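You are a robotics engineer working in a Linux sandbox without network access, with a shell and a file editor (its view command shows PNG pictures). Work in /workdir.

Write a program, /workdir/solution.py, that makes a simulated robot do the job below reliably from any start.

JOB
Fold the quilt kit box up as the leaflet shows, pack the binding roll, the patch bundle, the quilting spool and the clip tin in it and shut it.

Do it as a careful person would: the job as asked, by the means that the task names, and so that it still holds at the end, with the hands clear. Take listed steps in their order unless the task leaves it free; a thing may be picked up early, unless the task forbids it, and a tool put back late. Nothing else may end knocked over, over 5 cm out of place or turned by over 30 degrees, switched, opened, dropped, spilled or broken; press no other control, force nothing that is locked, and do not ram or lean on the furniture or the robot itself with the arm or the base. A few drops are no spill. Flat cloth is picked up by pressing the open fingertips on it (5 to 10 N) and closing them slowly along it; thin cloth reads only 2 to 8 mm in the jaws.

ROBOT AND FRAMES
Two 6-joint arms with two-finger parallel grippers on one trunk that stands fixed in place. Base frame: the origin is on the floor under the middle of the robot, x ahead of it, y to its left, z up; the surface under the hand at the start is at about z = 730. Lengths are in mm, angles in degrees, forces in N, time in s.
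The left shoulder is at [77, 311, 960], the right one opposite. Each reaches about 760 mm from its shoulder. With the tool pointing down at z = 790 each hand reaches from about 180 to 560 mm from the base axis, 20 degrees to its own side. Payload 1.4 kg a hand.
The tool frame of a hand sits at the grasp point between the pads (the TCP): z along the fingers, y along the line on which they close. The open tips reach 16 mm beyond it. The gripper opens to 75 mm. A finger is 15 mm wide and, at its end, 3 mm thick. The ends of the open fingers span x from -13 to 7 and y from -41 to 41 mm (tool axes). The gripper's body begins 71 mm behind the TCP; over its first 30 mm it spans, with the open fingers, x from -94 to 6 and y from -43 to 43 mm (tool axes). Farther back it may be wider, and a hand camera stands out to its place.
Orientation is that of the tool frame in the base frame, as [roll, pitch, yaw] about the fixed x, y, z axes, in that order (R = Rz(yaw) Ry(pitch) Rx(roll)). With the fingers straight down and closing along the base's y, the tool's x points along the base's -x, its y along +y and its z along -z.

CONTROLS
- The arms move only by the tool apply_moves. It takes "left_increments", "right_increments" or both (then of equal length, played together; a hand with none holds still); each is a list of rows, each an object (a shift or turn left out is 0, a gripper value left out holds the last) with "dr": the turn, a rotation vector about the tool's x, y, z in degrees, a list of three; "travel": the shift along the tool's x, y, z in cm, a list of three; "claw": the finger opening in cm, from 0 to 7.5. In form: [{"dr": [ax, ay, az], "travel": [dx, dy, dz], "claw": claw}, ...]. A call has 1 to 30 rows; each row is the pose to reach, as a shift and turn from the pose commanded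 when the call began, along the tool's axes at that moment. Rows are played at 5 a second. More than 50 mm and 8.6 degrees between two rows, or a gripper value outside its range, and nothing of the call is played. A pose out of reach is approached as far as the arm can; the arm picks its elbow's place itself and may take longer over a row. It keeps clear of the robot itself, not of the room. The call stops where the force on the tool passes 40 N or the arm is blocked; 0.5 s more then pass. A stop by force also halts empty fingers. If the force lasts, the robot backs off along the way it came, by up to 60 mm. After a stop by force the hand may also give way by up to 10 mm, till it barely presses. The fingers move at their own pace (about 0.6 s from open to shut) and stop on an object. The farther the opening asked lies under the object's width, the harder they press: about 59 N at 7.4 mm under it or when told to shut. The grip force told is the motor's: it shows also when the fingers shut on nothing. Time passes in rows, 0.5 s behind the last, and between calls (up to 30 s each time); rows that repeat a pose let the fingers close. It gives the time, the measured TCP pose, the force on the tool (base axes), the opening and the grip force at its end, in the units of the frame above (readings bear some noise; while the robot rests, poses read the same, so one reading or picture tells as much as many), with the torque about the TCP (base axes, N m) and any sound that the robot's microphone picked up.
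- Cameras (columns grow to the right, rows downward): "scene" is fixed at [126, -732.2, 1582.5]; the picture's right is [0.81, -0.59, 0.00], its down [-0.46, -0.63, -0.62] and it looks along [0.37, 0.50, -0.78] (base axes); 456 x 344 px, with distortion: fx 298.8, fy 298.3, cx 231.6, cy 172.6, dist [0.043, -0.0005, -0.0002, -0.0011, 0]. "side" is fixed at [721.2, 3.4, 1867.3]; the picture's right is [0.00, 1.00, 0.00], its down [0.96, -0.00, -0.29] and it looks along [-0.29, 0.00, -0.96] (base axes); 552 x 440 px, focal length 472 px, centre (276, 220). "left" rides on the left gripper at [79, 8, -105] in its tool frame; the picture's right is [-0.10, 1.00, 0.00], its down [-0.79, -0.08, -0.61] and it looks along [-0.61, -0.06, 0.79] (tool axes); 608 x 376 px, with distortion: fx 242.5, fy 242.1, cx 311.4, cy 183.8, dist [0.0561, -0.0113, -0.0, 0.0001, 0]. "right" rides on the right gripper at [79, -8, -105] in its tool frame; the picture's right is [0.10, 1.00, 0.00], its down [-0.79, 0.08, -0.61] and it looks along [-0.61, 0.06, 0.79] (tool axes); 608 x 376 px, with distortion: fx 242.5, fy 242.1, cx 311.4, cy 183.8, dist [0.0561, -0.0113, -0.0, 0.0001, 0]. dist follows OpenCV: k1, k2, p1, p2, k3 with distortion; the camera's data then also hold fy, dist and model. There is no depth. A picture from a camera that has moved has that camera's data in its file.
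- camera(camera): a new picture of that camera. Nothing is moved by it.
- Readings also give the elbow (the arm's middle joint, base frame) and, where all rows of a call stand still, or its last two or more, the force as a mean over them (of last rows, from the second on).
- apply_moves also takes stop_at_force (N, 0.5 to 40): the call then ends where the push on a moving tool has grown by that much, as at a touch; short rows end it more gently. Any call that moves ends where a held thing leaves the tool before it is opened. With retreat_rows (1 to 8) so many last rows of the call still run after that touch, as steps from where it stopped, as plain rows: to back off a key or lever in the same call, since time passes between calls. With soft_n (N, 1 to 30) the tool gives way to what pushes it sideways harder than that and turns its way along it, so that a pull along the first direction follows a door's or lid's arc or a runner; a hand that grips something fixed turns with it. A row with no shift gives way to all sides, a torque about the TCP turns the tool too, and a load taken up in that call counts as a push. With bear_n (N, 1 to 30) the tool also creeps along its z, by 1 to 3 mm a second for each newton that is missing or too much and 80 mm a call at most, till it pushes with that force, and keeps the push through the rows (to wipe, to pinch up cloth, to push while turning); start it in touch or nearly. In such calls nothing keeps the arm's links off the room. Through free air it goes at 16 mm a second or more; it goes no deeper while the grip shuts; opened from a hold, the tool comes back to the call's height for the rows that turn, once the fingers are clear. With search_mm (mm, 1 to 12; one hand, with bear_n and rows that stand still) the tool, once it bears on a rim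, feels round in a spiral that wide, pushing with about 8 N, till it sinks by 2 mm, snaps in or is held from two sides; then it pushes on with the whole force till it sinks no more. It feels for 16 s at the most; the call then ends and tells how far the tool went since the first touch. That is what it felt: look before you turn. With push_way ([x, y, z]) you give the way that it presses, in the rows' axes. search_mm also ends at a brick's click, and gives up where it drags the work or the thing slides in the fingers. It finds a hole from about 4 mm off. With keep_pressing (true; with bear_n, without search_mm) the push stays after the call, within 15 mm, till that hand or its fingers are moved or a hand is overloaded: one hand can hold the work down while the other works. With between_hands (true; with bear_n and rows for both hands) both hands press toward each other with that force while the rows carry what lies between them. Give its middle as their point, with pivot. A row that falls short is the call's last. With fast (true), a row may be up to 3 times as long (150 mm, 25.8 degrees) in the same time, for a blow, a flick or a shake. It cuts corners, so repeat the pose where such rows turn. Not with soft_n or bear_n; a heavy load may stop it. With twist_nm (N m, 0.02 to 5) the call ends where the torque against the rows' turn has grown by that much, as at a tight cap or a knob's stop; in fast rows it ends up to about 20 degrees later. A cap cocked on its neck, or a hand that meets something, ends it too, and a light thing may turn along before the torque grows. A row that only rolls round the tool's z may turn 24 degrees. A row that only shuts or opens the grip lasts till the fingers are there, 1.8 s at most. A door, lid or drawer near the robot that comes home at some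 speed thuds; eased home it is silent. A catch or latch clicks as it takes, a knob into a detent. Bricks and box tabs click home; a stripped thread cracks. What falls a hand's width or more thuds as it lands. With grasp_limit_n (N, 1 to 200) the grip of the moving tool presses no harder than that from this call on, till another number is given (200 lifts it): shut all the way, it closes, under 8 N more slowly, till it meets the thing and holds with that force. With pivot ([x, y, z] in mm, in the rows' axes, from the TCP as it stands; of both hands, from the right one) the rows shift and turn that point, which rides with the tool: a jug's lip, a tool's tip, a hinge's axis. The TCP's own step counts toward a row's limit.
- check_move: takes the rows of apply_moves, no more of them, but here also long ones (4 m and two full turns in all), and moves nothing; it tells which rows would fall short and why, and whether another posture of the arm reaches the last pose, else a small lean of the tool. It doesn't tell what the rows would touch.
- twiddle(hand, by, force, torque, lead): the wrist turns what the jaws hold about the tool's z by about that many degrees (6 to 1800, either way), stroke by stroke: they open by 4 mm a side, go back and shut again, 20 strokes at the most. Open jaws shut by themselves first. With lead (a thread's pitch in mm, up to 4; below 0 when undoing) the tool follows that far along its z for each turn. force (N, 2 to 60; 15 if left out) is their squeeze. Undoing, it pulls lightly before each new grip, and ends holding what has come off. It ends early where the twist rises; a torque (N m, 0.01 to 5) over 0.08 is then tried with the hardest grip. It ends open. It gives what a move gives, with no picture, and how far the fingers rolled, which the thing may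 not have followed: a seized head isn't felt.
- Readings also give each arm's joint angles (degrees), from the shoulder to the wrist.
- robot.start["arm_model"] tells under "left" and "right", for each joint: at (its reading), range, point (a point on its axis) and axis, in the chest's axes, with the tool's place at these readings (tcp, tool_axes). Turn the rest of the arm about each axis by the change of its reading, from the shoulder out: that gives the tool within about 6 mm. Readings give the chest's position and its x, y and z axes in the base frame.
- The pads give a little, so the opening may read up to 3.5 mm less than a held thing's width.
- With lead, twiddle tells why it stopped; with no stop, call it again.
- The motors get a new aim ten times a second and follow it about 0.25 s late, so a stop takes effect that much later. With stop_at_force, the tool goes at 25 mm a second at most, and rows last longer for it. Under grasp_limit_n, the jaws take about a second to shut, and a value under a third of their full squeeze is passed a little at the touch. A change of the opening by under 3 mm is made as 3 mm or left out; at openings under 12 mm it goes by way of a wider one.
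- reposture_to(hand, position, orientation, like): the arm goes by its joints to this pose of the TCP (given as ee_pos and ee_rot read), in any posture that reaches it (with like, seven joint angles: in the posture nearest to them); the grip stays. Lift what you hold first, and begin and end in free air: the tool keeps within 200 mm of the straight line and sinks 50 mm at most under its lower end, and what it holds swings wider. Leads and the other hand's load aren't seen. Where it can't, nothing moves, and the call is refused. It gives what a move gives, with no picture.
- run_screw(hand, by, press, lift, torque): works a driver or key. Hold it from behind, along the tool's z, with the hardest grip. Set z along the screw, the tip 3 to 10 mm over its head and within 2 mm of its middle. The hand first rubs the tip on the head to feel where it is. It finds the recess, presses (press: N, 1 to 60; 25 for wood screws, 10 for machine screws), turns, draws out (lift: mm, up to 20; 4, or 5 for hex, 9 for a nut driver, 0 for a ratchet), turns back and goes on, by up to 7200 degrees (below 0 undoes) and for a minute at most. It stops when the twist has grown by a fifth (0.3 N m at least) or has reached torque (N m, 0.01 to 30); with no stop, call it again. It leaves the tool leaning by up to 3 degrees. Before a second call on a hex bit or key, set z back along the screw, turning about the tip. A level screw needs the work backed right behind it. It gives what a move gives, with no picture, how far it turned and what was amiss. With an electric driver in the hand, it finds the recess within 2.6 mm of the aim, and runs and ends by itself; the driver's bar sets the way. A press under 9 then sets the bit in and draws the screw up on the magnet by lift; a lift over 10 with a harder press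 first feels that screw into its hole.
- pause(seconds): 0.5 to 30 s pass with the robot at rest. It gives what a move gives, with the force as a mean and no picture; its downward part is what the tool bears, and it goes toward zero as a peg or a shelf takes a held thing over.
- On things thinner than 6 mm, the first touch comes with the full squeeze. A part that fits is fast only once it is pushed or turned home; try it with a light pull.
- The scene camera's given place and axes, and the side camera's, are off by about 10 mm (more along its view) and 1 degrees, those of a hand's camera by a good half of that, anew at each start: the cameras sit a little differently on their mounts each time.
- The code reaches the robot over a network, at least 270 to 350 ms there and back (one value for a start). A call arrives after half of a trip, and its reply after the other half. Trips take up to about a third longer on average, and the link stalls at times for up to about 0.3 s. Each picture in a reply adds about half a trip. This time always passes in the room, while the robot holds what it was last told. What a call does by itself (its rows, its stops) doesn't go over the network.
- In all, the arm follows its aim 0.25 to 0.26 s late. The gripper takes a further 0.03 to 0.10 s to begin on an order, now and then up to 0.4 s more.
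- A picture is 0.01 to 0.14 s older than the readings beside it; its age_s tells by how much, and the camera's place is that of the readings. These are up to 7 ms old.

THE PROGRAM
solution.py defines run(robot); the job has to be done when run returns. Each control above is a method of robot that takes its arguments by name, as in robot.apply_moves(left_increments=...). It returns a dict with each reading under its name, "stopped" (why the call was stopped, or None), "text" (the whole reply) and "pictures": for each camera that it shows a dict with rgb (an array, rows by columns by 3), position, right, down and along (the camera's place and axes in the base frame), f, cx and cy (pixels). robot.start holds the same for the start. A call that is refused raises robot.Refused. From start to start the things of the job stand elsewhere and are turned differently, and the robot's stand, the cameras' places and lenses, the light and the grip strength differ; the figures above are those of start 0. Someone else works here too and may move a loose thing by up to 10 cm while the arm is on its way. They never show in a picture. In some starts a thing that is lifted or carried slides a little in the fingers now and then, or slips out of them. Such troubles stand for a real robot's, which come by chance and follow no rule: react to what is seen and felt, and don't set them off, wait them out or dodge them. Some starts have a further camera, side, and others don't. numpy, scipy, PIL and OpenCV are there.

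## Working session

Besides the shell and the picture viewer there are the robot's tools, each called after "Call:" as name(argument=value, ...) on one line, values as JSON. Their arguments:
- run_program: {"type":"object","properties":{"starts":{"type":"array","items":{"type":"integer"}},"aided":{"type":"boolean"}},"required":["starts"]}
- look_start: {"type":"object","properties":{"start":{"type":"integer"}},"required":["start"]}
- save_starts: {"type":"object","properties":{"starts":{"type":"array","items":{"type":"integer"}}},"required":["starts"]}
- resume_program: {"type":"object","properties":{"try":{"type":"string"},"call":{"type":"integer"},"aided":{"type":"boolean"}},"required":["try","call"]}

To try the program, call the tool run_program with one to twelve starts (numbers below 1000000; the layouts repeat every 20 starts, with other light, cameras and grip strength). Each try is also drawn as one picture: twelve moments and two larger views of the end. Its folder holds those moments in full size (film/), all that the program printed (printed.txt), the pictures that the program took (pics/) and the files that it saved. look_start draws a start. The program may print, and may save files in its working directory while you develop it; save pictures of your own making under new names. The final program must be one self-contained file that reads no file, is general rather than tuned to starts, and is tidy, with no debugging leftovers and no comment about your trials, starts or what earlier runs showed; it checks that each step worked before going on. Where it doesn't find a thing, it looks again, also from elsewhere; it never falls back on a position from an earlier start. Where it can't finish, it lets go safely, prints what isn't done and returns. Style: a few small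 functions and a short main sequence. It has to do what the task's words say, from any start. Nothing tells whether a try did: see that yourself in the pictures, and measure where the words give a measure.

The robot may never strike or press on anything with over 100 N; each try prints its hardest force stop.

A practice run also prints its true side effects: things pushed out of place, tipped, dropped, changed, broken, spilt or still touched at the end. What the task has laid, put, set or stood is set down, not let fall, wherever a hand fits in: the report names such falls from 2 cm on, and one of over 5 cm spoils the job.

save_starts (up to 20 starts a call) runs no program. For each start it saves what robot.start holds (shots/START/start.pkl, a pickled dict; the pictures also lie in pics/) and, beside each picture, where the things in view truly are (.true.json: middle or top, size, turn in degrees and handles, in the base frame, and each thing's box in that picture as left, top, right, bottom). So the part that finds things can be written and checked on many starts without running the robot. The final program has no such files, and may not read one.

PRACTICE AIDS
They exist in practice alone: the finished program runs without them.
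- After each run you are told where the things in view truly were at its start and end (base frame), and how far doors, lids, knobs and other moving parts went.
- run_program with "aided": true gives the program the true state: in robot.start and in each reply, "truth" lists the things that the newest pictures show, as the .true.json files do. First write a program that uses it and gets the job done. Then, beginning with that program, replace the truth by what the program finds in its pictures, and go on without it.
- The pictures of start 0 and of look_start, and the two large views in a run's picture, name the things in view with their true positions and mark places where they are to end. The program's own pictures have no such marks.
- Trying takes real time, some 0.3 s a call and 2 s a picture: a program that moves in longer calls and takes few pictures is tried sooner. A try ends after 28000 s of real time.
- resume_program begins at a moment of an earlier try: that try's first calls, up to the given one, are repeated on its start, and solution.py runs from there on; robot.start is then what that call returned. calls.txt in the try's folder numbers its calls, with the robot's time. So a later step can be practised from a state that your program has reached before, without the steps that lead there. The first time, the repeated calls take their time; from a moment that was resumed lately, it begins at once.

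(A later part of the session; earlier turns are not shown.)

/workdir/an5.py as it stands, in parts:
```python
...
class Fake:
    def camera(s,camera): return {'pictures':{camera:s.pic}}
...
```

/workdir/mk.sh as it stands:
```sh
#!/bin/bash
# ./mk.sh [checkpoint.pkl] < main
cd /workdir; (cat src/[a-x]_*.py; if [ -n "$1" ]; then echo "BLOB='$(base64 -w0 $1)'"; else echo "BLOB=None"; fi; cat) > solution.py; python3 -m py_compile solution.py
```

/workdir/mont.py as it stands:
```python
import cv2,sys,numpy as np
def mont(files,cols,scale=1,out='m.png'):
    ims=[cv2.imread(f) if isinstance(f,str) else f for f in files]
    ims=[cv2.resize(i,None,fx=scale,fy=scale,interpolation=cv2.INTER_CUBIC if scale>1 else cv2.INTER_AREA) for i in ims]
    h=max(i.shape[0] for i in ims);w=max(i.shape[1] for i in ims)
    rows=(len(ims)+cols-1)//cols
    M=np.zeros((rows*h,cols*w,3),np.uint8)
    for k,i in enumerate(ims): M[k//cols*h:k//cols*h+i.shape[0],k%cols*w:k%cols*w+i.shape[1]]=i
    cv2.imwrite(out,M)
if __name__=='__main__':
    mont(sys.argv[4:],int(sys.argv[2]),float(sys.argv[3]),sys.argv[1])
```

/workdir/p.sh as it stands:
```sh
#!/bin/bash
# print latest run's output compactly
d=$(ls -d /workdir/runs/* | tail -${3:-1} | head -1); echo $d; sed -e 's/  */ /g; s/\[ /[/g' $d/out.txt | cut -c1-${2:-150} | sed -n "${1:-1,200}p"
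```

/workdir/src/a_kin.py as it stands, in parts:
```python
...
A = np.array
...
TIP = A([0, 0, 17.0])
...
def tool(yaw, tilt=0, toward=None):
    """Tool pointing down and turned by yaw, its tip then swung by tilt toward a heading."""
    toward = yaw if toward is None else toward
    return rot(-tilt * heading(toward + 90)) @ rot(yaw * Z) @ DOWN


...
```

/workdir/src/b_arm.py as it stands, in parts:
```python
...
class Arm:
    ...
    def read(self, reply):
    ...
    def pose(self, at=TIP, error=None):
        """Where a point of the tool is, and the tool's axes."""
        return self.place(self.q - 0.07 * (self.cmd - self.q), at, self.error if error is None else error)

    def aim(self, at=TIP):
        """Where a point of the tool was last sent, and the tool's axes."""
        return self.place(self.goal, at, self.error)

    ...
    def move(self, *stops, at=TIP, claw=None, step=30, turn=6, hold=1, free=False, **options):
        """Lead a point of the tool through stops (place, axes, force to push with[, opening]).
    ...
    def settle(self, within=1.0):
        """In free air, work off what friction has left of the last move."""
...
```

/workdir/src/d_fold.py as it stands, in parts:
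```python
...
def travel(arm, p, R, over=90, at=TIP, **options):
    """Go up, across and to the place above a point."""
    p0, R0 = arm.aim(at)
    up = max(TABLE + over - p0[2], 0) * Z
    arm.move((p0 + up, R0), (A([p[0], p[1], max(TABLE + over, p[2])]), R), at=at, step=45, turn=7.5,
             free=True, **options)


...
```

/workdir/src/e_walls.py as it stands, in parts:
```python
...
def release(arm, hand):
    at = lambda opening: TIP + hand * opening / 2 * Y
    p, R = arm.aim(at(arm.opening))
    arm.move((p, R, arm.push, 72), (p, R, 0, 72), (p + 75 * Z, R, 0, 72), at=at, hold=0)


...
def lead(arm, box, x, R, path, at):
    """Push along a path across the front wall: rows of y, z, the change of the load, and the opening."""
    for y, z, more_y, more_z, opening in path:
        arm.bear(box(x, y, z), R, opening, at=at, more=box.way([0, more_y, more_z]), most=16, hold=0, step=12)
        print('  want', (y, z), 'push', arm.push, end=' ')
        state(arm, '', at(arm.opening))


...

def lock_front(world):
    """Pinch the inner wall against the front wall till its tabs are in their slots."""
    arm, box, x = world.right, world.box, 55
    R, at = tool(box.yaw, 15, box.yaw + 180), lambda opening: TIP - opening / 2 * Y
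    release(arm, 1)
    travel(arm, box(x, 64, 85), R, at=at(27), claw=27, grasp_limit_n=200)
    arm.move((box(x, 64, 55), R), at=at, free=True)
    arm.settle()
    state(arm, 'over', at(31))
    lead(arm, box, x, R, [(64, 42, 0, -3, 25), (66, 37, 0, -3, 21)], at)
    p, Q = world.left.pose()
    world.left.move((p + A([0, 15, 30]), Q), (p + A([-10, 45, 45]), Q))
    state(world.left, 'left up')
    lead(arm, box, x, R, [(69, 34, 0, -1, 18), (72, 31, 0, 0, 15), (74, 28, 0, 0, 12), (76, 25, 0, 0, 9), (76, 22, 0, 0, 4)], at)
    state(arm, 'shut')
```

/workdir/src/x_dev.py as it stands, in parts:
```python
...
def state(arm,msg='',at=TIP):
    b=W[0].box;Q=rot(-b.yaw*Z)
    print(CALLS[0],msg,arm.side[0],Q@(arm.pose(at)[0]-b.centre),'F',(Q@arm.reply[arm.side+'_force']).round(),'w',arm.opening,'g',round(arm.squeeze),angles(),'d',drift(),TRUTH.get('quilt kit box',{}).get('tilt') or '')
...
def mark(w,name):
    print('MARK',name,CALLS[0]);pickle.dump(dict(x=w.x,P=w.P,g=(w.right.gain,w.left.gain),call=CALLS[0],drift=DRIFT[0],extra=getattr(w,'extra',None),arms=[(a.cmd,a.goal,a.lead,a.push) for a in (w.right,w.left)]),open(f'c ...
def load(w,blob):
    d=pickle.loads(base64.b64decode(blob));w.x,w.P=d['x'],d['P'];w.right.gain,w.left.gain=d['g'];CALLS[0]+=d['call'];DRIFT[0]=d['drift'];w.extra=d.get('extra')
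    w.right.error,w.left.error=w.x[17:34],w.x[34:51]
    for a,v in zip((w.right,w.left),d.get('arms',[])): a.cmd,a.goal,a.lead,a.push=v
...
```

Call:
resume_program(try="055_start16", call=275, aided=true)

```text
start 16: the program ran to its end; ended at 529 s after 12 calls; force stops 0; side effects: kit box inner is still touched; kit box left side is still touched; picture: runs/056_start16/film.png
truly, at the start (base frame, mm): quilt kit box middle [431.0, -170.0, 731.0], turned 176.0 degrees; binding roll middle [299.0, 189.0, 753.0], turned -90.0 degrees; quilt kit box inside top [431.0, -172.0, 733.0], turned 176.0 degrees; patch bundle middle [423.0, 125.0, 749.0], turned -86.0 degrees; quilting spool middle [326.0, 117.0, 755.0], turned -90.0 degrees; clip tin middle [401.0, 195.0, 747.0], turned -93.0 degrees; quilt kit box right front ear middle [321.0, -52.0, 731.0], turned to -0.0 degrees (shut 90.0, open 0.0); quilt kit box right side middle [313.0, -161.0, 731.0], turned to 0.0 degrees (shut 90.0, open 0.0); parts board middle [361.0, 157.0, 734.0], turned -90.0 degrees; quilt kit box front wall middle [439.0, -61.0, 731.0], turned to -0.0 degrees (shut 90.0, open 0.0); quilt kit box right back ear middle [305.0, -270.0, 731.0], turned to 0.0 degrees (shut 90.0, open 0.0); quilt kit box wall top middle [441.0, -33.0, 731.0], turned to -0.0 degrees (shut 90.0, open 0.0); quilt kit box inner wall middle [444.0, -5.0, 731.0], turned to -0.0 degrees (shut 90.0, open 0.0); quilt kit box back wall middle [423.0, -279.0, 731.0], turned to -0.0 degrees (shut 90.0, open 0.0); quilt kit box right lid wing middle [307.0, -378.0, 731.0], turned to 0.0 degrees (shut 90.0, open 0.0); quilt kit box left front ear middle [558.0, -69.0, 731.0], turned to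 -0.0 degrees (shut 90.0, open 0.0)
truly, at the end (base frame, mm): quilt kit box middle [391.0, -217.0, 731.0], turned -179.0 degrees; binding roll middle [299.0, 189.0, 753.0], turned -90.0 degrees; quilt kit box inside top [391.0, -218.0, 733.0], turned -179.0 degrees; patch bundle middle [423.0, 125.0, 749.0], turned -86.0 degrees; quilting spool middle [326.0, 117.0, 755.0], turned -90.0 degrees; clip tin middle [401.0, 195.0, 747.0], turned -93.0 degrees; quilt kit box left front ear middle [455.0, -134.0, 758.0], turned to 89.4 degrees (shut 90.0, open 0.0); quilt kit box inner wall middle [390.0, -152.0, 764.0], turned to 69.9 degrees (shut 90.0, open 0.0); quilt kit box wall top middle [390.0, -134.0, 783.0], turned to 73.9 degrees (shut 90.0, open 0.0); quilt kit box front wall middle [390.0, -131.0, 757.0], turned to 87.4 degrees (shut 90.0, open 0.0); quilt kit box right front ear middle [326.0, -137.0, 757.0], turned to 89.5 degrees (shut 90.0, open 0.0); quilt kit box left side middle [486.0, -215.0, 757.0], turned to 87.9 degrees (shut 90.0, open 0.0); quilt kit box right side middle [298.0, -218.0, 757.0], turned to 90.0 degrees (shut 90.0, open 0.0); quilt kit box left back ear middle [462.0, -307.0, 757.0], turned to 66.3 degrees (shut 90.0, open 0.0); quilt kit box back wall middle [394.0, -326.0, 731.0], turned to 0.0 degrees (shut 90.0, open 0.0); quilt kit box right back ear middle [326.0, -308.0, 756.0], turned to 70.8 degrees (shut 90.0, open 0.0)
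truly, parts that move: quilt kit box right front ear turns from 90 (shut) to 0 (open) degrees: -0 at the start, -0 to 99.3 on the way, 89.5 at the end; quilt kit box right side turns from 90 (shut) to 0 (open) degrees: 0 at the start, 0 to 90 on the way, 90 at the end; quilt kit box front wall turns from 90 (shut) to 0 (open) degrees: -0 at the start, -0 to 91.1 on the way, 87.4 at the end; quilt kit box right back ear turns from 90 (shut) to 0 (open) degrees: 0 at the start, 0 to 71.1 on the way, 70.8 at the end; quilt kit box wall top turns from 90 (shut) to 0 (open) degrees: -0 at the start, -0.2 to 97 on the way, 73.9 at the end; quilt kit box inner wall turns from 90 (shut) to 0 (open) degrees: -0 at the start, -0 to 94.9 on the way, 69.9 at the end; quilt kit box back wall turns from 90 (shut) to 0 (open) degrees: -0 at the start, -0.1 to 1 on the way, 0 at the end; quilt kit box right lid wing turns from 90 (shut) to 0 (open) degrees: 0 at the start, 0 to 0 on the way, 0 at the end
```

```bash
cd /workdir && ./p.sh 1,90 190
```

```text
/workdir/runs/056_start16
275 outer r [56. 82.2 33.1] F [6. 4. 11.] w 14.4 g 59 front=89 top=89 inner=73 side-=90 front ear-=90 back ear-=71 side+=89 front ear+=90 back ear+=66 d [-5.9 0.5 -0.5] 
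276 open r [56. 83.6 33.1] F [1. 1. -2.] w 27.3 g 2 top=86 inner=58 d [-1.9 1.5 -0. ] 1
277 down r [56.2 84.2 28.5] F [-4. -2. 8.] w 27.3 g 1 top=88 d [-1.9 0.5 -0. ] 
278 close r [54.8 83.2 27.9] F [-8. -4. 6.] w 21.1 g 3 top=90 inner=65 d [-0.9 -2.5 0.6] 
! 279 right ['stopped in row 2 (right hand): the held thing left the tool; the commanded pose is now the measured one']
280 close r [55.2 80.9 28. ] F [1. 0. 1.] w 17.9 g 7 inner=69 d [0.1 -3.5 1.2] 
281 close r [55.2 82.3 27.9] F [-3. -4. 7.] w 17.2 g 23 inner=72 d [0.1 -3.5 1.2] 
282 close r [54.2 81.6 27.9] F [-11. -4. 5.] w 14.4 g 35 top=80 inner=87 d [-0.9 -3.5 1.2] 
283 close r [54. 81.4 28. ] F [-11. -5. 5.] w 13.7 g 59 top=78 inner=91 d [-0.9 -3.5 1.2] 
MARK shut 283
284 push r [55. 81.9 28.3] F [2. 0. 19.] w 12.9 g 59 top=75 inner=95 d [-0.9 -3.5 1.2] 
285 open r [52.2 88.4 25.1] F [11. 6. 2.] w 39.8 g 0 front=87 inner=70 d [-0.9 -2.5 0.6] 
```

```bash
cd /workdir && python3 - <<'E'
s=open('src/e_walls.py').read()
a=s.index('def lock_front')
s=s[:a]+'''def lock_front(world):
    """Pinch the inner wall against the front wall till its tabs are in their slots."""
    arm, box, x = world.right, world.box, 32
    R, at = tool(box.yaw, 12, box.yaw + 90), lambda opening: TIP + opening / 2 * Y
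    release(arm, 1)
    travel(arm, box(x, 91, 85), R, at=at(30), claw=30, grasp_limit_n=200)
    arm.move((box(x, 91, 62), R), at=at, free=True)
    arm.settle()
    state(arm, 'over', at(30))
    lead(arm, box, x, R, [(90, 46, 0, -2, 30), (89, 38, 0, -2, 29)], at)
    p, Q = world.left.pose()
    world.left.move((p + A([0, 15, 30]), Q), (p + A([-10, 45, 45]), Q))
    state(world.left, 'left up')
    R = tool(box.yaw)
    lead(arm, box, x, R, [(86, 28, 0, 1, 28), (86, 13, 0, 0, 28)], at)
    for opening in (23, 19, 15, 11, 7):
        arm.move((box(x, 86, 14), R, 0, opening), at=at)
        state(arm, 'close', at(arm.opening))
'''
open('src/e_walls.py','w').write(s)
E
./mk.sh runs/055_start16/ck_rolled.pkl <<'EOF'
def main(w):
    R,L=w.right,w.left
    lock_front(w);mark(w,'shut')
    b=w.box;Q=R.aim()[1];at=lambda o:TIP+o/2*Y
    R.move((b(32,86,10),Q,-12*Z,6),at=at);state(R,'push',at(R.opening))
    R.move((b(32,86,13),Q,0,40),at=at);state(R,'open',at(R.opening))
    w.robot.camera(camera='scene');w.robot.camera(camera='left')
EOF
```

```text
(no output)
```

Call:
resume_program(try="055_start16", call=263, aided=true)

```text
start 16: the program ran to its end; ended at 525 s after 22 calls; force stops 0; side effects: none; picture: runs/057_start16/film.png
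truly, at the start (base frame, mm): quilt kit box middle [431.0, -170.0, 731.0], turned 176.0 degrees; binding roll middle [299.0, 189.0, 753.0], turned -90.0 degrees; quilt kit box inside top [431.0, -172.0, 733.0], turned 176.0 degrees; patch bundle middle [423.0, 125.0, 749.0], turned -86.0 degrees; quilting spool middle [326.0, 117.0, 755.0], turned -90.0 degrees; clip tin middle [401.0, 195.0, 747.0], turned -93.0 degrees; quilt kit box right front ear middle [321.0, -52.0, 731.0], turned to -0.0 degrees (shut 90.0, open 0.0); quilt kit box right side middle [313.0, -161.0, 731.0], turned to 0.0 degrees (shut 90.0, open 0.0); parts board middle [361.0, 157.0, 734.0], turned -90.0 degrees; quilt kit box front wall middle [439.0, -61.0, 731.0], turned to -0.0 degrees (shut 90.0, open 0.0); quilt kit box right back ear middle [305.0, -270.0, 731.0], turned to 0.0 degrees (shut 90.0, open 0.0); quilt kit box wall top middle [441.0, -33.0, 731.0], turned to -0.0 degrees (shut 90.0, open 0.0); quilt kit box inner wall middle [444.0, -5.0, 731.0], turned to -0.0 degrees (shut 90.0, open 0.0); quilt kit box back wall middle [423.0, -279.0, 731.0], turned to -0.0 degrees (shut 90.0, open 0.0); quilt kit box right lid wing middle [307.0, -378.0, 731.0], turned to 0.0 degrees (shut 90.0, open 0.0); quilt kit box left front ear middle [558.0, -69.0, 731.0], turned to -0.0 degrees (shut 90.0, open 0.0)
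truly, at the end (base frame, mm): quilt kit box middle [380.0, -218.0, 731.0], turned 180.0 degrees; binding roll middle [299.0, 189.0, 753.0], turned -90.0 degrees; quilt kit box inside top [380.0, -220.0, 733.0], turned 180.0 degrees; patch bundle middle [423.0, 125.0, 749.0], turned -86.0 degrees; quilting spool middle [326.0, 117.0, 755.0], turned -90.0 degrees; clip tin middle [401.0, 195.0, 747.0], turned -93.0 degrees; quilt kit box left front ear middle [446.0, -138.0, 757.0], turned to 89.6 degrees (shut 90.0, open 0.0); quilt kit box inner wall middle [381.0, -141.0, 759.0], turned to 102.8 degrees (shut 90.0, open 0.0); quilt kit box front wall middle [381.0, -134.0, 757.0], turned to 89.6 degrees (shut 90.0, open 0.0); quilt kit box wall top middle [381.0, -137.0, 782.0], turned to 76.1 degrees (shut 90.0, open 0.0); quilt kit box right front ear middle [316.0, -137.0, 757.0], turned to 89.6 degrees (shut 90.0, open 0.0); quilt kit box left side middle [475.0, -219.0, 757.0], turned to 88.5 degrees (shut 90.0, open 0.0); quilt kit box right side middle [286.0, -218.0, 757.0], turned to 88.6 degrees (shut 90.0, open 0.0); quilt kit box left back ear middle [449.0, -311.0, 757.0], turned to 66.1 degrees (shut 90.0, open 0.0); quilt kit box back wall middle [380.0, -328.0, 732.0], turned to 0.2 degrees (shut 90.0, open 0.0); quilt kit box right back ear middle [312.0, -308.0, 757.0], turned to 70.6 degrees (shut 90.0, open 0.0)
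truly, parts that move: quilt kit box right front ear turns from 90 (shut) to 0 (open) degrees: -0 at the start, -0 to 99.3 on the way, 89.6 at the end; quilt kit box right side turns from 90 (shut) to 0 (open) degrees: 0 at the start, 0 to 90 on the way, 88.6 at the end; quilt kit box front wall turns from 90 (shut) to 0 (open) degrees: -0 at the start, -0 to 91.1 on the way, 89.6 at the end; quilt kit box right back ear turns from 90 (shut) to 0 (open) degrees: 0 at the start, 0 to 71.1 on the way, 70.6 at the end; quilt kit box wall top turns from 90 (shut) to 0 (open) degrees: -0 at the start, -0.2 to 97 on the way, 76.1 at the end; quilt kit box inner wall turns from 90 (shut) to 0 (open) degrees: -0 at the start, -0 to 107.5 on the way, 102.8 at the end; quilt kit box back wall turns from 90 (shut) to 0 (open) degrees: -0 at the start, -2.2 to 0.8 on the way, 0.2 at the end; quilt kit box right lid wing turns from 90 (shut) to 0 (open) degrees: 0 at the start, 0 to 0 on the way, 0 at the end
```

```bash
cd /workdir && ./p.sh 1,90 190
```

```text
/workdir/runs/057_start16
! 265 right ['right hand out of reach, approached as far as the arm can: row 15 (row 15: the arm would meet the other arm; short by 9.0 mm and 5.0 degrees)']
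270 over r [31.7 79.9 62.7] F [1. -6. 8.] w 29.6 g 0 front=87 top=90 inner=43 side-=90 front ear-=89 back ear-=71 side+=90 front ear+=89 back ear+=66 d [-5.9 -1.5 0.5] 
 want (90, 46) push [0.4 1.7 -4.5] 271 r [30.1 82.5 52.4] F [1. -3. 10.] w 30.0 g 0 d [-5.9 -1.5 0.5] 1
 want (89, 38) push [1. 3.2 -10.8] 272 r [30.2 86.3 51.9] F [1. -6. 16.] w 29.6 g 0 inner=50 back=-2 d [-5.9 -0.5 0.5] 6
273 left up l [-55.8 97.6 96.3] F [5. -7. -2.] w 0.0 g 33 front=89 top=95 inner=55 back=0 d [-5.9 6.5 0.5] 
 want (86, 28) push [0.8 0.9 -4.9] 274 r [31.1 97.7 13.3] F [-6. -2. 5.] w 26.9 g 2 inner=61 d [-6.9 12.5 -0.1] 
 want (86, 13) push [0.7 -0.6 -3.9] 275 r [32.8 95.8 11.4] F [0. 1. 8.] w 26.9 g 2 top=97 d [-6.9 12.5 -0.1] 
! 276 right ['stopped in row 3 (right hand): the held thing left the tool; the commanded pose is now the measured one']
277 close r [29.9 84.3 12.3] F [1. 1. -1.] w 23.0 g 2 top=81 inner=80 d [-9.9 1.5 -0.7] 
278 close r [30.3 83.8 12.3] F [5. 4. -3.] w 19.5 g 3 inner=83 d [-9.9 1.5 -0.7] 
279 close r [29.5 83.9 13.9] F [-4. -3. 0.] w 16.4 g 9 top=76 inner=94 d [-8.9 0.5 -0.7] 
280 close r [30. 83.2 14.8] F [-8. -4. 4.] w 12.9 g 16 top=71 inner=103 d [-8.9 0.5 -1.2] 1
281 close r [29.5 84.2 13.3] F [-8. -5. 3.] w 9.0 g 16 top=73 inner=108 d [-9.9 1.5 -1.2] 
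MARK shut 281
282 push r [30. 84.7 13. ] F [-6. -3. 17.] w 9.0 g 22 d [-9.9 1.5 -1.2] 
283 open r [34.3 92.2 9. ] F [7. 4. -4.] w 40.2 g 0 top=76 inner=103 d [-10.9 -0.5 -1.2] 
```

```bash
cd /workdir && python3 - <<'E'
import pickle
L=pickle.load(open('runs/057_start16/log.pkl','rb'))
print(L[-3]['o']['text']);print([k for k in L[-3]['o']])
E
tail -22 runs/057_start16/calls.txt; ls runs/057_start16/pics | tail -4; python3 mont.py m.png 2 1.6 $(ls runs/057_start16/pics/*.png | tail -2)
```

```text
clock: 520.5
left_ee_pos: [327.0, -109.4, 842.6]
left_ee_rot: [-141.9, -0.3, -171.4]
left_force: [-0.1, -0.6, 0.6]
left_torque: [0.0, 0.01, 0.0]
left_opening: 0.0
left_gripper_force: 33.2
left_joint angles: [45.5, 35.3, 0.0, 102.1, 10.3, 68.6, 60.5]
left_elbow: [180.9, 177.2, 1175.1]
right_ee_pos: [411.5, -131.0, 759.2]
right_ee_rot: [-180.0, 0.4, -178.6]
right_force: [-8.0, -5.1, 2.7]
right_torque: [0.01, -0.18, 0.05]
right_opening: 9.0
right_gripper_force: 16.1
right_joint angles: [23.3, 48.2, 0.0, 88.3, 43.2, 90.1, 22.0]
right_elbow: [259.2, -213.9, 1136.1]
right joints allow a turn about the tool's z of: [90.0, -20.0]
chest position: [0.2, 0.1, 960.2]
chest axes: [[1.0, 0.0, 0.0], [0.0, 1.0, 0.0], [0.0, 0.0, 1.0]]
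stops so far: 2, the hardest at 57 N
['stopped', 'text', 'clock', 'left_ee_pos', 'left_ee_rot', 'left_force', 'left_torque', 'left_opening', 'left_gripper_force', 'left_joint angles', 'left_elbow', 'right_ee_pos', 'right_ee_rot', 'right_force', 'right_torque', 'right_opening', 'right_gripper_force', 'right_joint angles', 'right_elbow', "right joints allow a turn about the tool's z of", 'chest position', 'chest axes', 'stops so far', 'truth']
264 493.8 s apply_moves
265 497.6 s apply_moves
266 498.7 s reposture_to
267 499.9 s apply_moves
268 501.3 s apply_moves
269 502.7 s apply_moves
270 504.1 s apply_moves
271 505.3 s apply_moves
272 506.3 s apply_moves
273 509.1 s apply_moves
274 510.3 s apply_moves
275 511.5 s apply_moves
276 513.6 s apply_moves
277 514.6 s reposture_to
278 515.8 s apply_moves
279 517.5 s apply_moves
280 518.8 s apply_moves
281 520.5 s apply_moves
282 522.1 s apply_moves
283 523.9 s apply_moves
284 524.2 s camera
285 524.7 s camera
334_scene.json
334_scene.png
335_left.json
335_left.png
```

View /workdir/m.png

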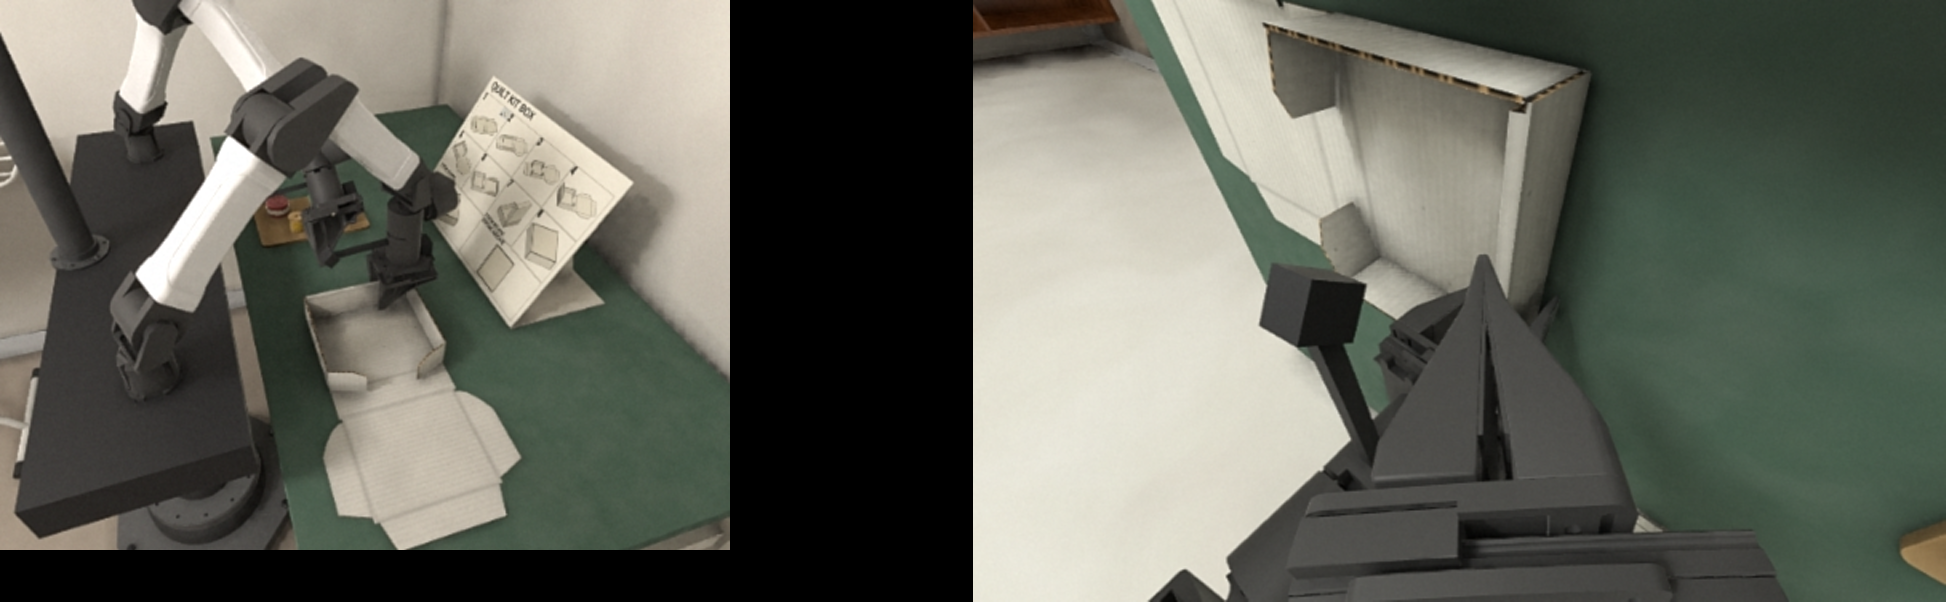

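```bash
cd /workdir && cat mk.sh p.sh && wc -l src/* && cat src/a_kin.py src/b_arm.py
```

```text
#!/bin/bash
# ./mk.sh [checkpoint.pkl] < main
cd /workdir; (cat src/[a-x]_*.py; if [ -n "$1" ]; then echo "BLOB='$(base64 -w0 $1)'"; else echo "BLOB=None"; fi; cat) > solution.py; python3 -m py_compile solution.py
#!/bin/bash
# print latest run's output compactly
d=$(ls -d /workdir/runs/* | tail -${3:-1} | head -1); echo $d; sed -e 's/  */ /g; s/\[ /[/g' $d/out.txt | cut -c1-${2:-150} | sed -n "${1:-1,200}p"
  101 src/a_kin.py
  165 src/b_arm.py
   75 src/c_box.py
  104 src/c_eye.py
   82 src/c_world.py
  178 src/d_fold.py
  111 src/e_walls.py
   66 src/x_dev.py
  882 total
import cv2
import numpy as np
from scipy.linalg import block_diag
from scipy.optimize import least_squares
from scipy.spatial.transform import Rotation

A = np.array
X, Y, Z = np.eye(3)
TABLE = 730.0
TIP = A([0, 0, 17.0])
DOWN = np.diag([-1.0, 1, -1])
WRIST = A([44, 0, 166.3])
SIGN = {'right': 1, 'left': -1}
LOW = A([-148, -88, 2, -88, 2, -118.0])
HIGH = A([173, 118, 175, 88, 178, 118.0])
STIFF = A([1.4, 1.4, 1.4, 0.22, 0.2, 0.2])
FLEX = A([0, 0, 0.11, 0.44, 0.44, 0.44])


def sin(a):
    return np.sin(np.radians(a))


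def cos(a):
    return np.cos(np.radians(a))


def atan(y, x):
    return np.degrees(np.arctan2(y, x))


def norm(v):
    return np.linalg.norm(v, axis=-1)


def rot(v):
    """Rotation matrix of a rotation vector in degrees."""
    return cv2.Rodrigues(np.radians(A(v, float)))[0]


def unrot(R):
    return np.degrees(Rotation.from_matrix(R).as_rotvec())


def heading(a):
    return A([cos(a), sin(a), 0])


def tool(yaw, tilt=0, toward=None):
    """Tool pointing down and turned by yaw, its tip then swung by tilt toward a heading."""
    toward = yaw if toward is None else toward
    return rot(-tilt * heading(toward + 90)) @ rot(yaw * Z) @ DOWN


def between(R0, R1, k):
    """Tool axes part of the way from R0 to R1, turning so that the wrist never passes its back side."""
    parts = []
    for R in (R0, R1):
        tilt = np.cross(-Z, R[:, 2])
        tilt *= atan(norm(tilt), -R[2, 2]) / max(norm(tilt), 1e-9)
        parts.append(np.r_[tilt, atan(*(rot(-tilt) @ R @ DOWN)[1::-1, 0])])
    v = parts[0] + (parts[1] - parts[0]) * k
    return rot(v[:3]) @ rot(v[3] * Z) @ DOWN


def shoulder(side):
    return A([60, -300.0 * SIGN[side], 960])


def chain(side, q):
    """Joint origins, joint axes, TCP and tool axes of an arm."""
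    s, base = SIGN[side], shoulder(side)
    R = rot(s * q[0] * Z)
    p1 = base + 20 * R[:, 0]
    p2 = p1 + R @ rot(q[1] * Y) @ [0, 0, 264]
    p3 = p2 + R @ rot((q[1] + q[2]) * Y) @ [-60, 0, 245]
    R4 = R @ rot((q[1] + q[2] + q[3]) * Y)
    wrist = p3 + 74 * R4[:, 2]
    T = R4 @ rot(s * (q[4] - 90) * X) @ rot(s * q[5] * Z)
    axes = A([s * Z, R[:, 1], R[:, 1], R[:, 1], s * R4[:, 0], s * T[:, 2]])
    return A([base, p1, p2, p3, wrist, wrist]), axes, wrist + T @ WRIST, T


def forward(side, q):
    return chain(side, q)[2:]


def inverse(side, p, T):
    """Joint angles for a TCP pose, and the least room left to full stretch or a joint's end."""
    s, w = SIGN[side], p - T @ WRIST - shoulder(side)
    a = atan(w[1], w[0])
    M = rot(-a * Z) @ T
    pitch = atan(M[0, 2], M[2, 2]) % 360
    r, h = np.hypot(w[0], w[1]) - 20 - 74 * sin(pitch), w[2] - 74 * cos(pitch)
    d, upper, fore = np.hypot(r, h), 264, np.hypot(60, 245)
    bend = np.degrees(np.arccos(np.clip((d * d - upper ** 2 - fore ** 2) / (2 * upper * fore), -1, 1)))
    q2 = atan(r, h) - atan(fore * sin(bend), upper + fore * cos(bend))
    q3 = bend + atan(60, 245)
    q5 = 90 - s * np.degrees(np.arcsin(np.clip(M[1, 2], -1, 1)))
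    q = A([s * a, q2, q3, pitch - q2 - q3, q5, s * atan(M[1, 0], M[1, 1])])
    return q, min(upper + fore - d, (q - LOW).min(), (HIGH - q).min())


def gravity(side, q):
    """Torques that the arm's own weight puts on its joints."""
    points, axes, _, T = chain(side, q)
    masses = ((1, 1.5, points[1:3].mean(0)), (2, 1.0, points[2:4].mean(0)), (3, 0.8, points[4]),
              (5, 0.8, points[4] + T @ [10, 0, 70]))
    return sum(-9.8e-3 * kg * np.cross(axes, at - points)[:, 2] * (np.arange(6) <= link) for link, kg, at in masses)


def drag(side, q):
    """How far friction lets each joint trail its command: rising (row 0) and falling (row 1)."""
    g2, g3 = abs(gravity(side, q)[1:3])
    return A([[0.3, 0.3 + 0.09 * g2, 0.1 + 0.15 * g3, 0.7, 0.8, 0.75],
              [0.3, 0.45 + 0.11 * g2, 0.15 + 0.2 * g3, 0.8, 0.8, 0.75]])


class Arm:
    """One arm, commanded by its joints so that friction, sag under a push and its errors are allowed for.

    The errors: six joint offsets, the shift and lean of its foot, the shift and turn of its camera.
    """

    def __init__(self, robot, side):
        self.robot, self.side = robot, side
        self.error, self.gain = np.zeros(17), np.ones((2, 6))
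        self.read(robot.start)
        self.restart()

    def read(self, reply):
        side = self.side
        self.reply, self.opening = reply, reply[side + '_opening']
        self.squeeze = reply[side + '_gripper_force']
        q = np.delete(A(reply[side + '_joint angles']), 2)
        points, axes, p, R = chain(side, q)
        seen = Rotation.from_euler('xyz', reply[side + '_ee_rot'], degrees=True).as_matrix()
        J = np.r_[np.radians(np.cross(axes, p - points)).T, axes.T, np.eye(6)]
        error = np.r_[reply[side + '_ee_pos'] - p, unrot(seen @ R.T), np.zeros(6)]
        self.q = q + np.linalg.lstsq(J, error, rcond=None)[0]

    def restart(self):
        """Make the place where the arm stands its commanded one."""
        p, R = forward(self.side, self.q)
        self.cmd, self.goal, self.lead, self.push = self.q, self.q, np.zeros(6), np.zeros(3)
        angles = Rotation.from_matrix(R).as_euler('xyz', degrees=True)
        try:
            self.read(self.robot.reposture_to(hand=self.side, position=p.tolist(), orientation=angles.tolist(),
                                              like=np.insert(self.q, 2, 0).tolist()))
        except self.robot.Refused:
            pass

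    def place(self, q, at, error):
        p, R = forward(self.side, q + error[:6] + FLEX * gravity(self.side, q))
        foot, lean = shoulder(self.side), rot([*error[9:11], 0])
        return foot + error[6:9] + lean @ (p + R @ at - foot), lean @ R

    def pose(self, at=TIP, error=None):
        """Where a point of the tool is, and the tool's axes."""
        return self.place(self.q - 0.07 * (self.cmd - self.q), at, self.error if error is None else error)

    def aim(self, at=TIP):
        """Where a point of the tool was last sent, and the tool's axes."""
        return self.place(self.goal, at, self.error)

    def solve(self, p, R, at=TIP):
        """Joint readings that bring a point of the tool to a place, and the room left to the joints' ends."""
        foot, lean = shoulder(self.side), rot([*self.error[9:11], 0])
        q = inverse(self.side, foot + (p - R @ at - foot - self.error[6:9]) @ lean, lean.T @ R)
        return q[0] - self.error[:6] - FLEX * gravity(self.side, q[0]), q[1]

    def lag(self, q, lead):
        d = drag(self.side, q) * self.gain
        return lead * np.where(lead > 0, d[0], d[1])

    def learn(self, moved):
        d = drag(self.side, self.q)
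        for j in np.flatnonzero(moved):
            k = int(self.lead[j] < 0)
            seen = (self.cmd[j] - self.q[j]) * np.sign(self.lead[j]) / d[k, j]
            self.gain[k, j] += 0.5 * (np.clip(seen, 0.4, 1.8) - self.gain[k, j])

    def play(self, cmds, claws, **options):
        """Play joint commands, one or more rows each. False if the robot cut them short."""
        rows, last = [], self.cmd
        for cmd, claw in zip(cmds, claws):
            (p0, R0), (p1, R1) = forward(self.side, last), forward(self.side, cmd)
            n = int(max(norm(p1 - p0) / 46, norm(unrot(R0.T @ R1)) / 7.8, abs(cmd - last).max() / 14)) + 1
            rows += [(last + (cmd - last) * (i + 1) / n, claw) for i in range(n)]
            last = cmd
        for i in range(0, len(rows), 30):
            p0, R0 = forward(self.side, self.cmd)
            steps = []
            for self.cmd, claw in rows[i:i + 30]:
                p, R = forward(self.side, self.cmd)
                steps.append({'dr': unrot(R0.T @ R).tolist(), 'travel': (R0.T @ (p - p0) / 10).tolist()})
                if claw is not None:
                    steps[-1]['claw'] = float(np.clip(claw, 0, 75)) / 10
            self.read(self.robot.apply_moves(**{self.side + '_increments': steps}, **options))
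            note(self)
            if self.reply['stopped'] or 'out of reach' in self.reply['text']:
                self.restart()
                return False
        return True

    def move(self, *stops, at=TIP, claw=None, step=30, turn=6, hold=1, free=False, **options):
        """Lead a point of the tool through stops (place, axes, force to push with[, opening]).

        A stop may leave out the force. With an opening, the fingers follow it and 'at' is a function of it.
        """
        width = self.opening
        point = at if callable(at) else lambda w: at
        (p0, R0), f0, start = self.aim(point(width)), self.push, self.q
        run, cmds, claws = np.zeros(6), [], []
        for p1, R1, *rest in stops:
            f1 = rest[0] + np.zeros(3) if rest else np.zeros(3)
            w1 = rest[1] if len(rest) > 1 else width
            swing = 2 * norm(unrot(R0.T @ between(R0, R1, 0.5)))
            n = int(max(norm(p1 - p0) / step, swing / turn, norm(f1 - f0) / 4, abs(w1 - width) / 8) - 0.01) + 1
            for k in np.arange(1, n + 1) / n:
                p, w = p0 + (p1 - p0) * k, width + (w1 - width) * k
                q, room = self.solve(p, between(R0, R1, k), point(w))
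                if room < 1 and k == 1: print('REACH', self.side, p, q, room)
                points, axes = chain(self.side, q + self.error[:6])[:2]
                torque = np.cross(axes, p - points) @ (f0 + (f1 - f0) * k) / 1000
                d = q - self.goal
                run = np.where(run * d > 0, run + d, d)
                self.lead, self.goal = np.clip(self.lead + d / 0.15, -1, 1), q
                cmds.append(np.clip(q + 0.93 * self.lag(q, self.lead) + torque / STIFF, LOW + 0.5, HIGH - 0.5))
                claws.append(w if len(rest) > 1 else claw)
            p0, R0, f0, width = p1, R1, f1, w1
        self.push = f0
        done = self.play(cmds + cmds[-1:] * hold, claws + claws[-1:] * hold, **options)
        if done and free:
            self.learn((abs(run) > 0.6) & (abs(self.q - start) > 0.2) & (abs(self.lead) > 0.9))
        return done

    def bear(self, p, R, *opening, at=TIP, most=12, more=0, **options):
        """Go to a stop against a load, and take what the tool falls short by as a change of that load."""
        done = self.move((p, R, self.push + more, *opening), at=at, **options)
        here = self.pose(at(self.opening) if callable(at) else at)[0]
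        points, axes = chain(self.side, self.q + self.error[:6])[:2]
        J = np.cross(axes, here - points)
        push = self.push + 0.7 * np.linalg.solve(np.radians(J.T) @ (J / STIFF[:, None]) / 1000 + 0.3 * np.eye(3), p - here)
        self.push = push * min(1, most / max(norm(push), 1))
        return done

    def settle(self, within=1.0):
        """In free air, work off what friction has left of the last move."""
        for _ in range(3):
            (p, R), (p1, R1) = self.pose(), self.aim()
            if norm(p - p1) < within and norm(unrot(R.T @ R1)) < within:
                return
            error, start = self.goal - self.q, self.q
            way, off = np.sign(error), abs(error) > [0.05, 0.06, 0.06, 0.12, 0.15, 0.3]
            lag = abs(self.lag(self.goal, way))
            lead = np.maximum(0.8 * lag, np.minimum((self.cmd - self.q) * way, 1.5 * lag) - 0.25 * abs(error))
            cmd, self.lead = np.where(off, self.goal + way * lead, self.cmd), np.where(off, way, self.lead)
            self.play([(self.cmd + cmd) / 2, cmd, cmd], [None] * 3)
            self.learn(off & ((self.q - start) * way > 0.12))

    def grip(self, width, force=200):
        self.play([self.cmd] * 2, [width] * 2, grasp_limit_n=float(force))

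    def picture(self):
        return Picture(self.robot.camera(camera=self.side)['pictures'][self.side], *forward(self.side, self.q))
```

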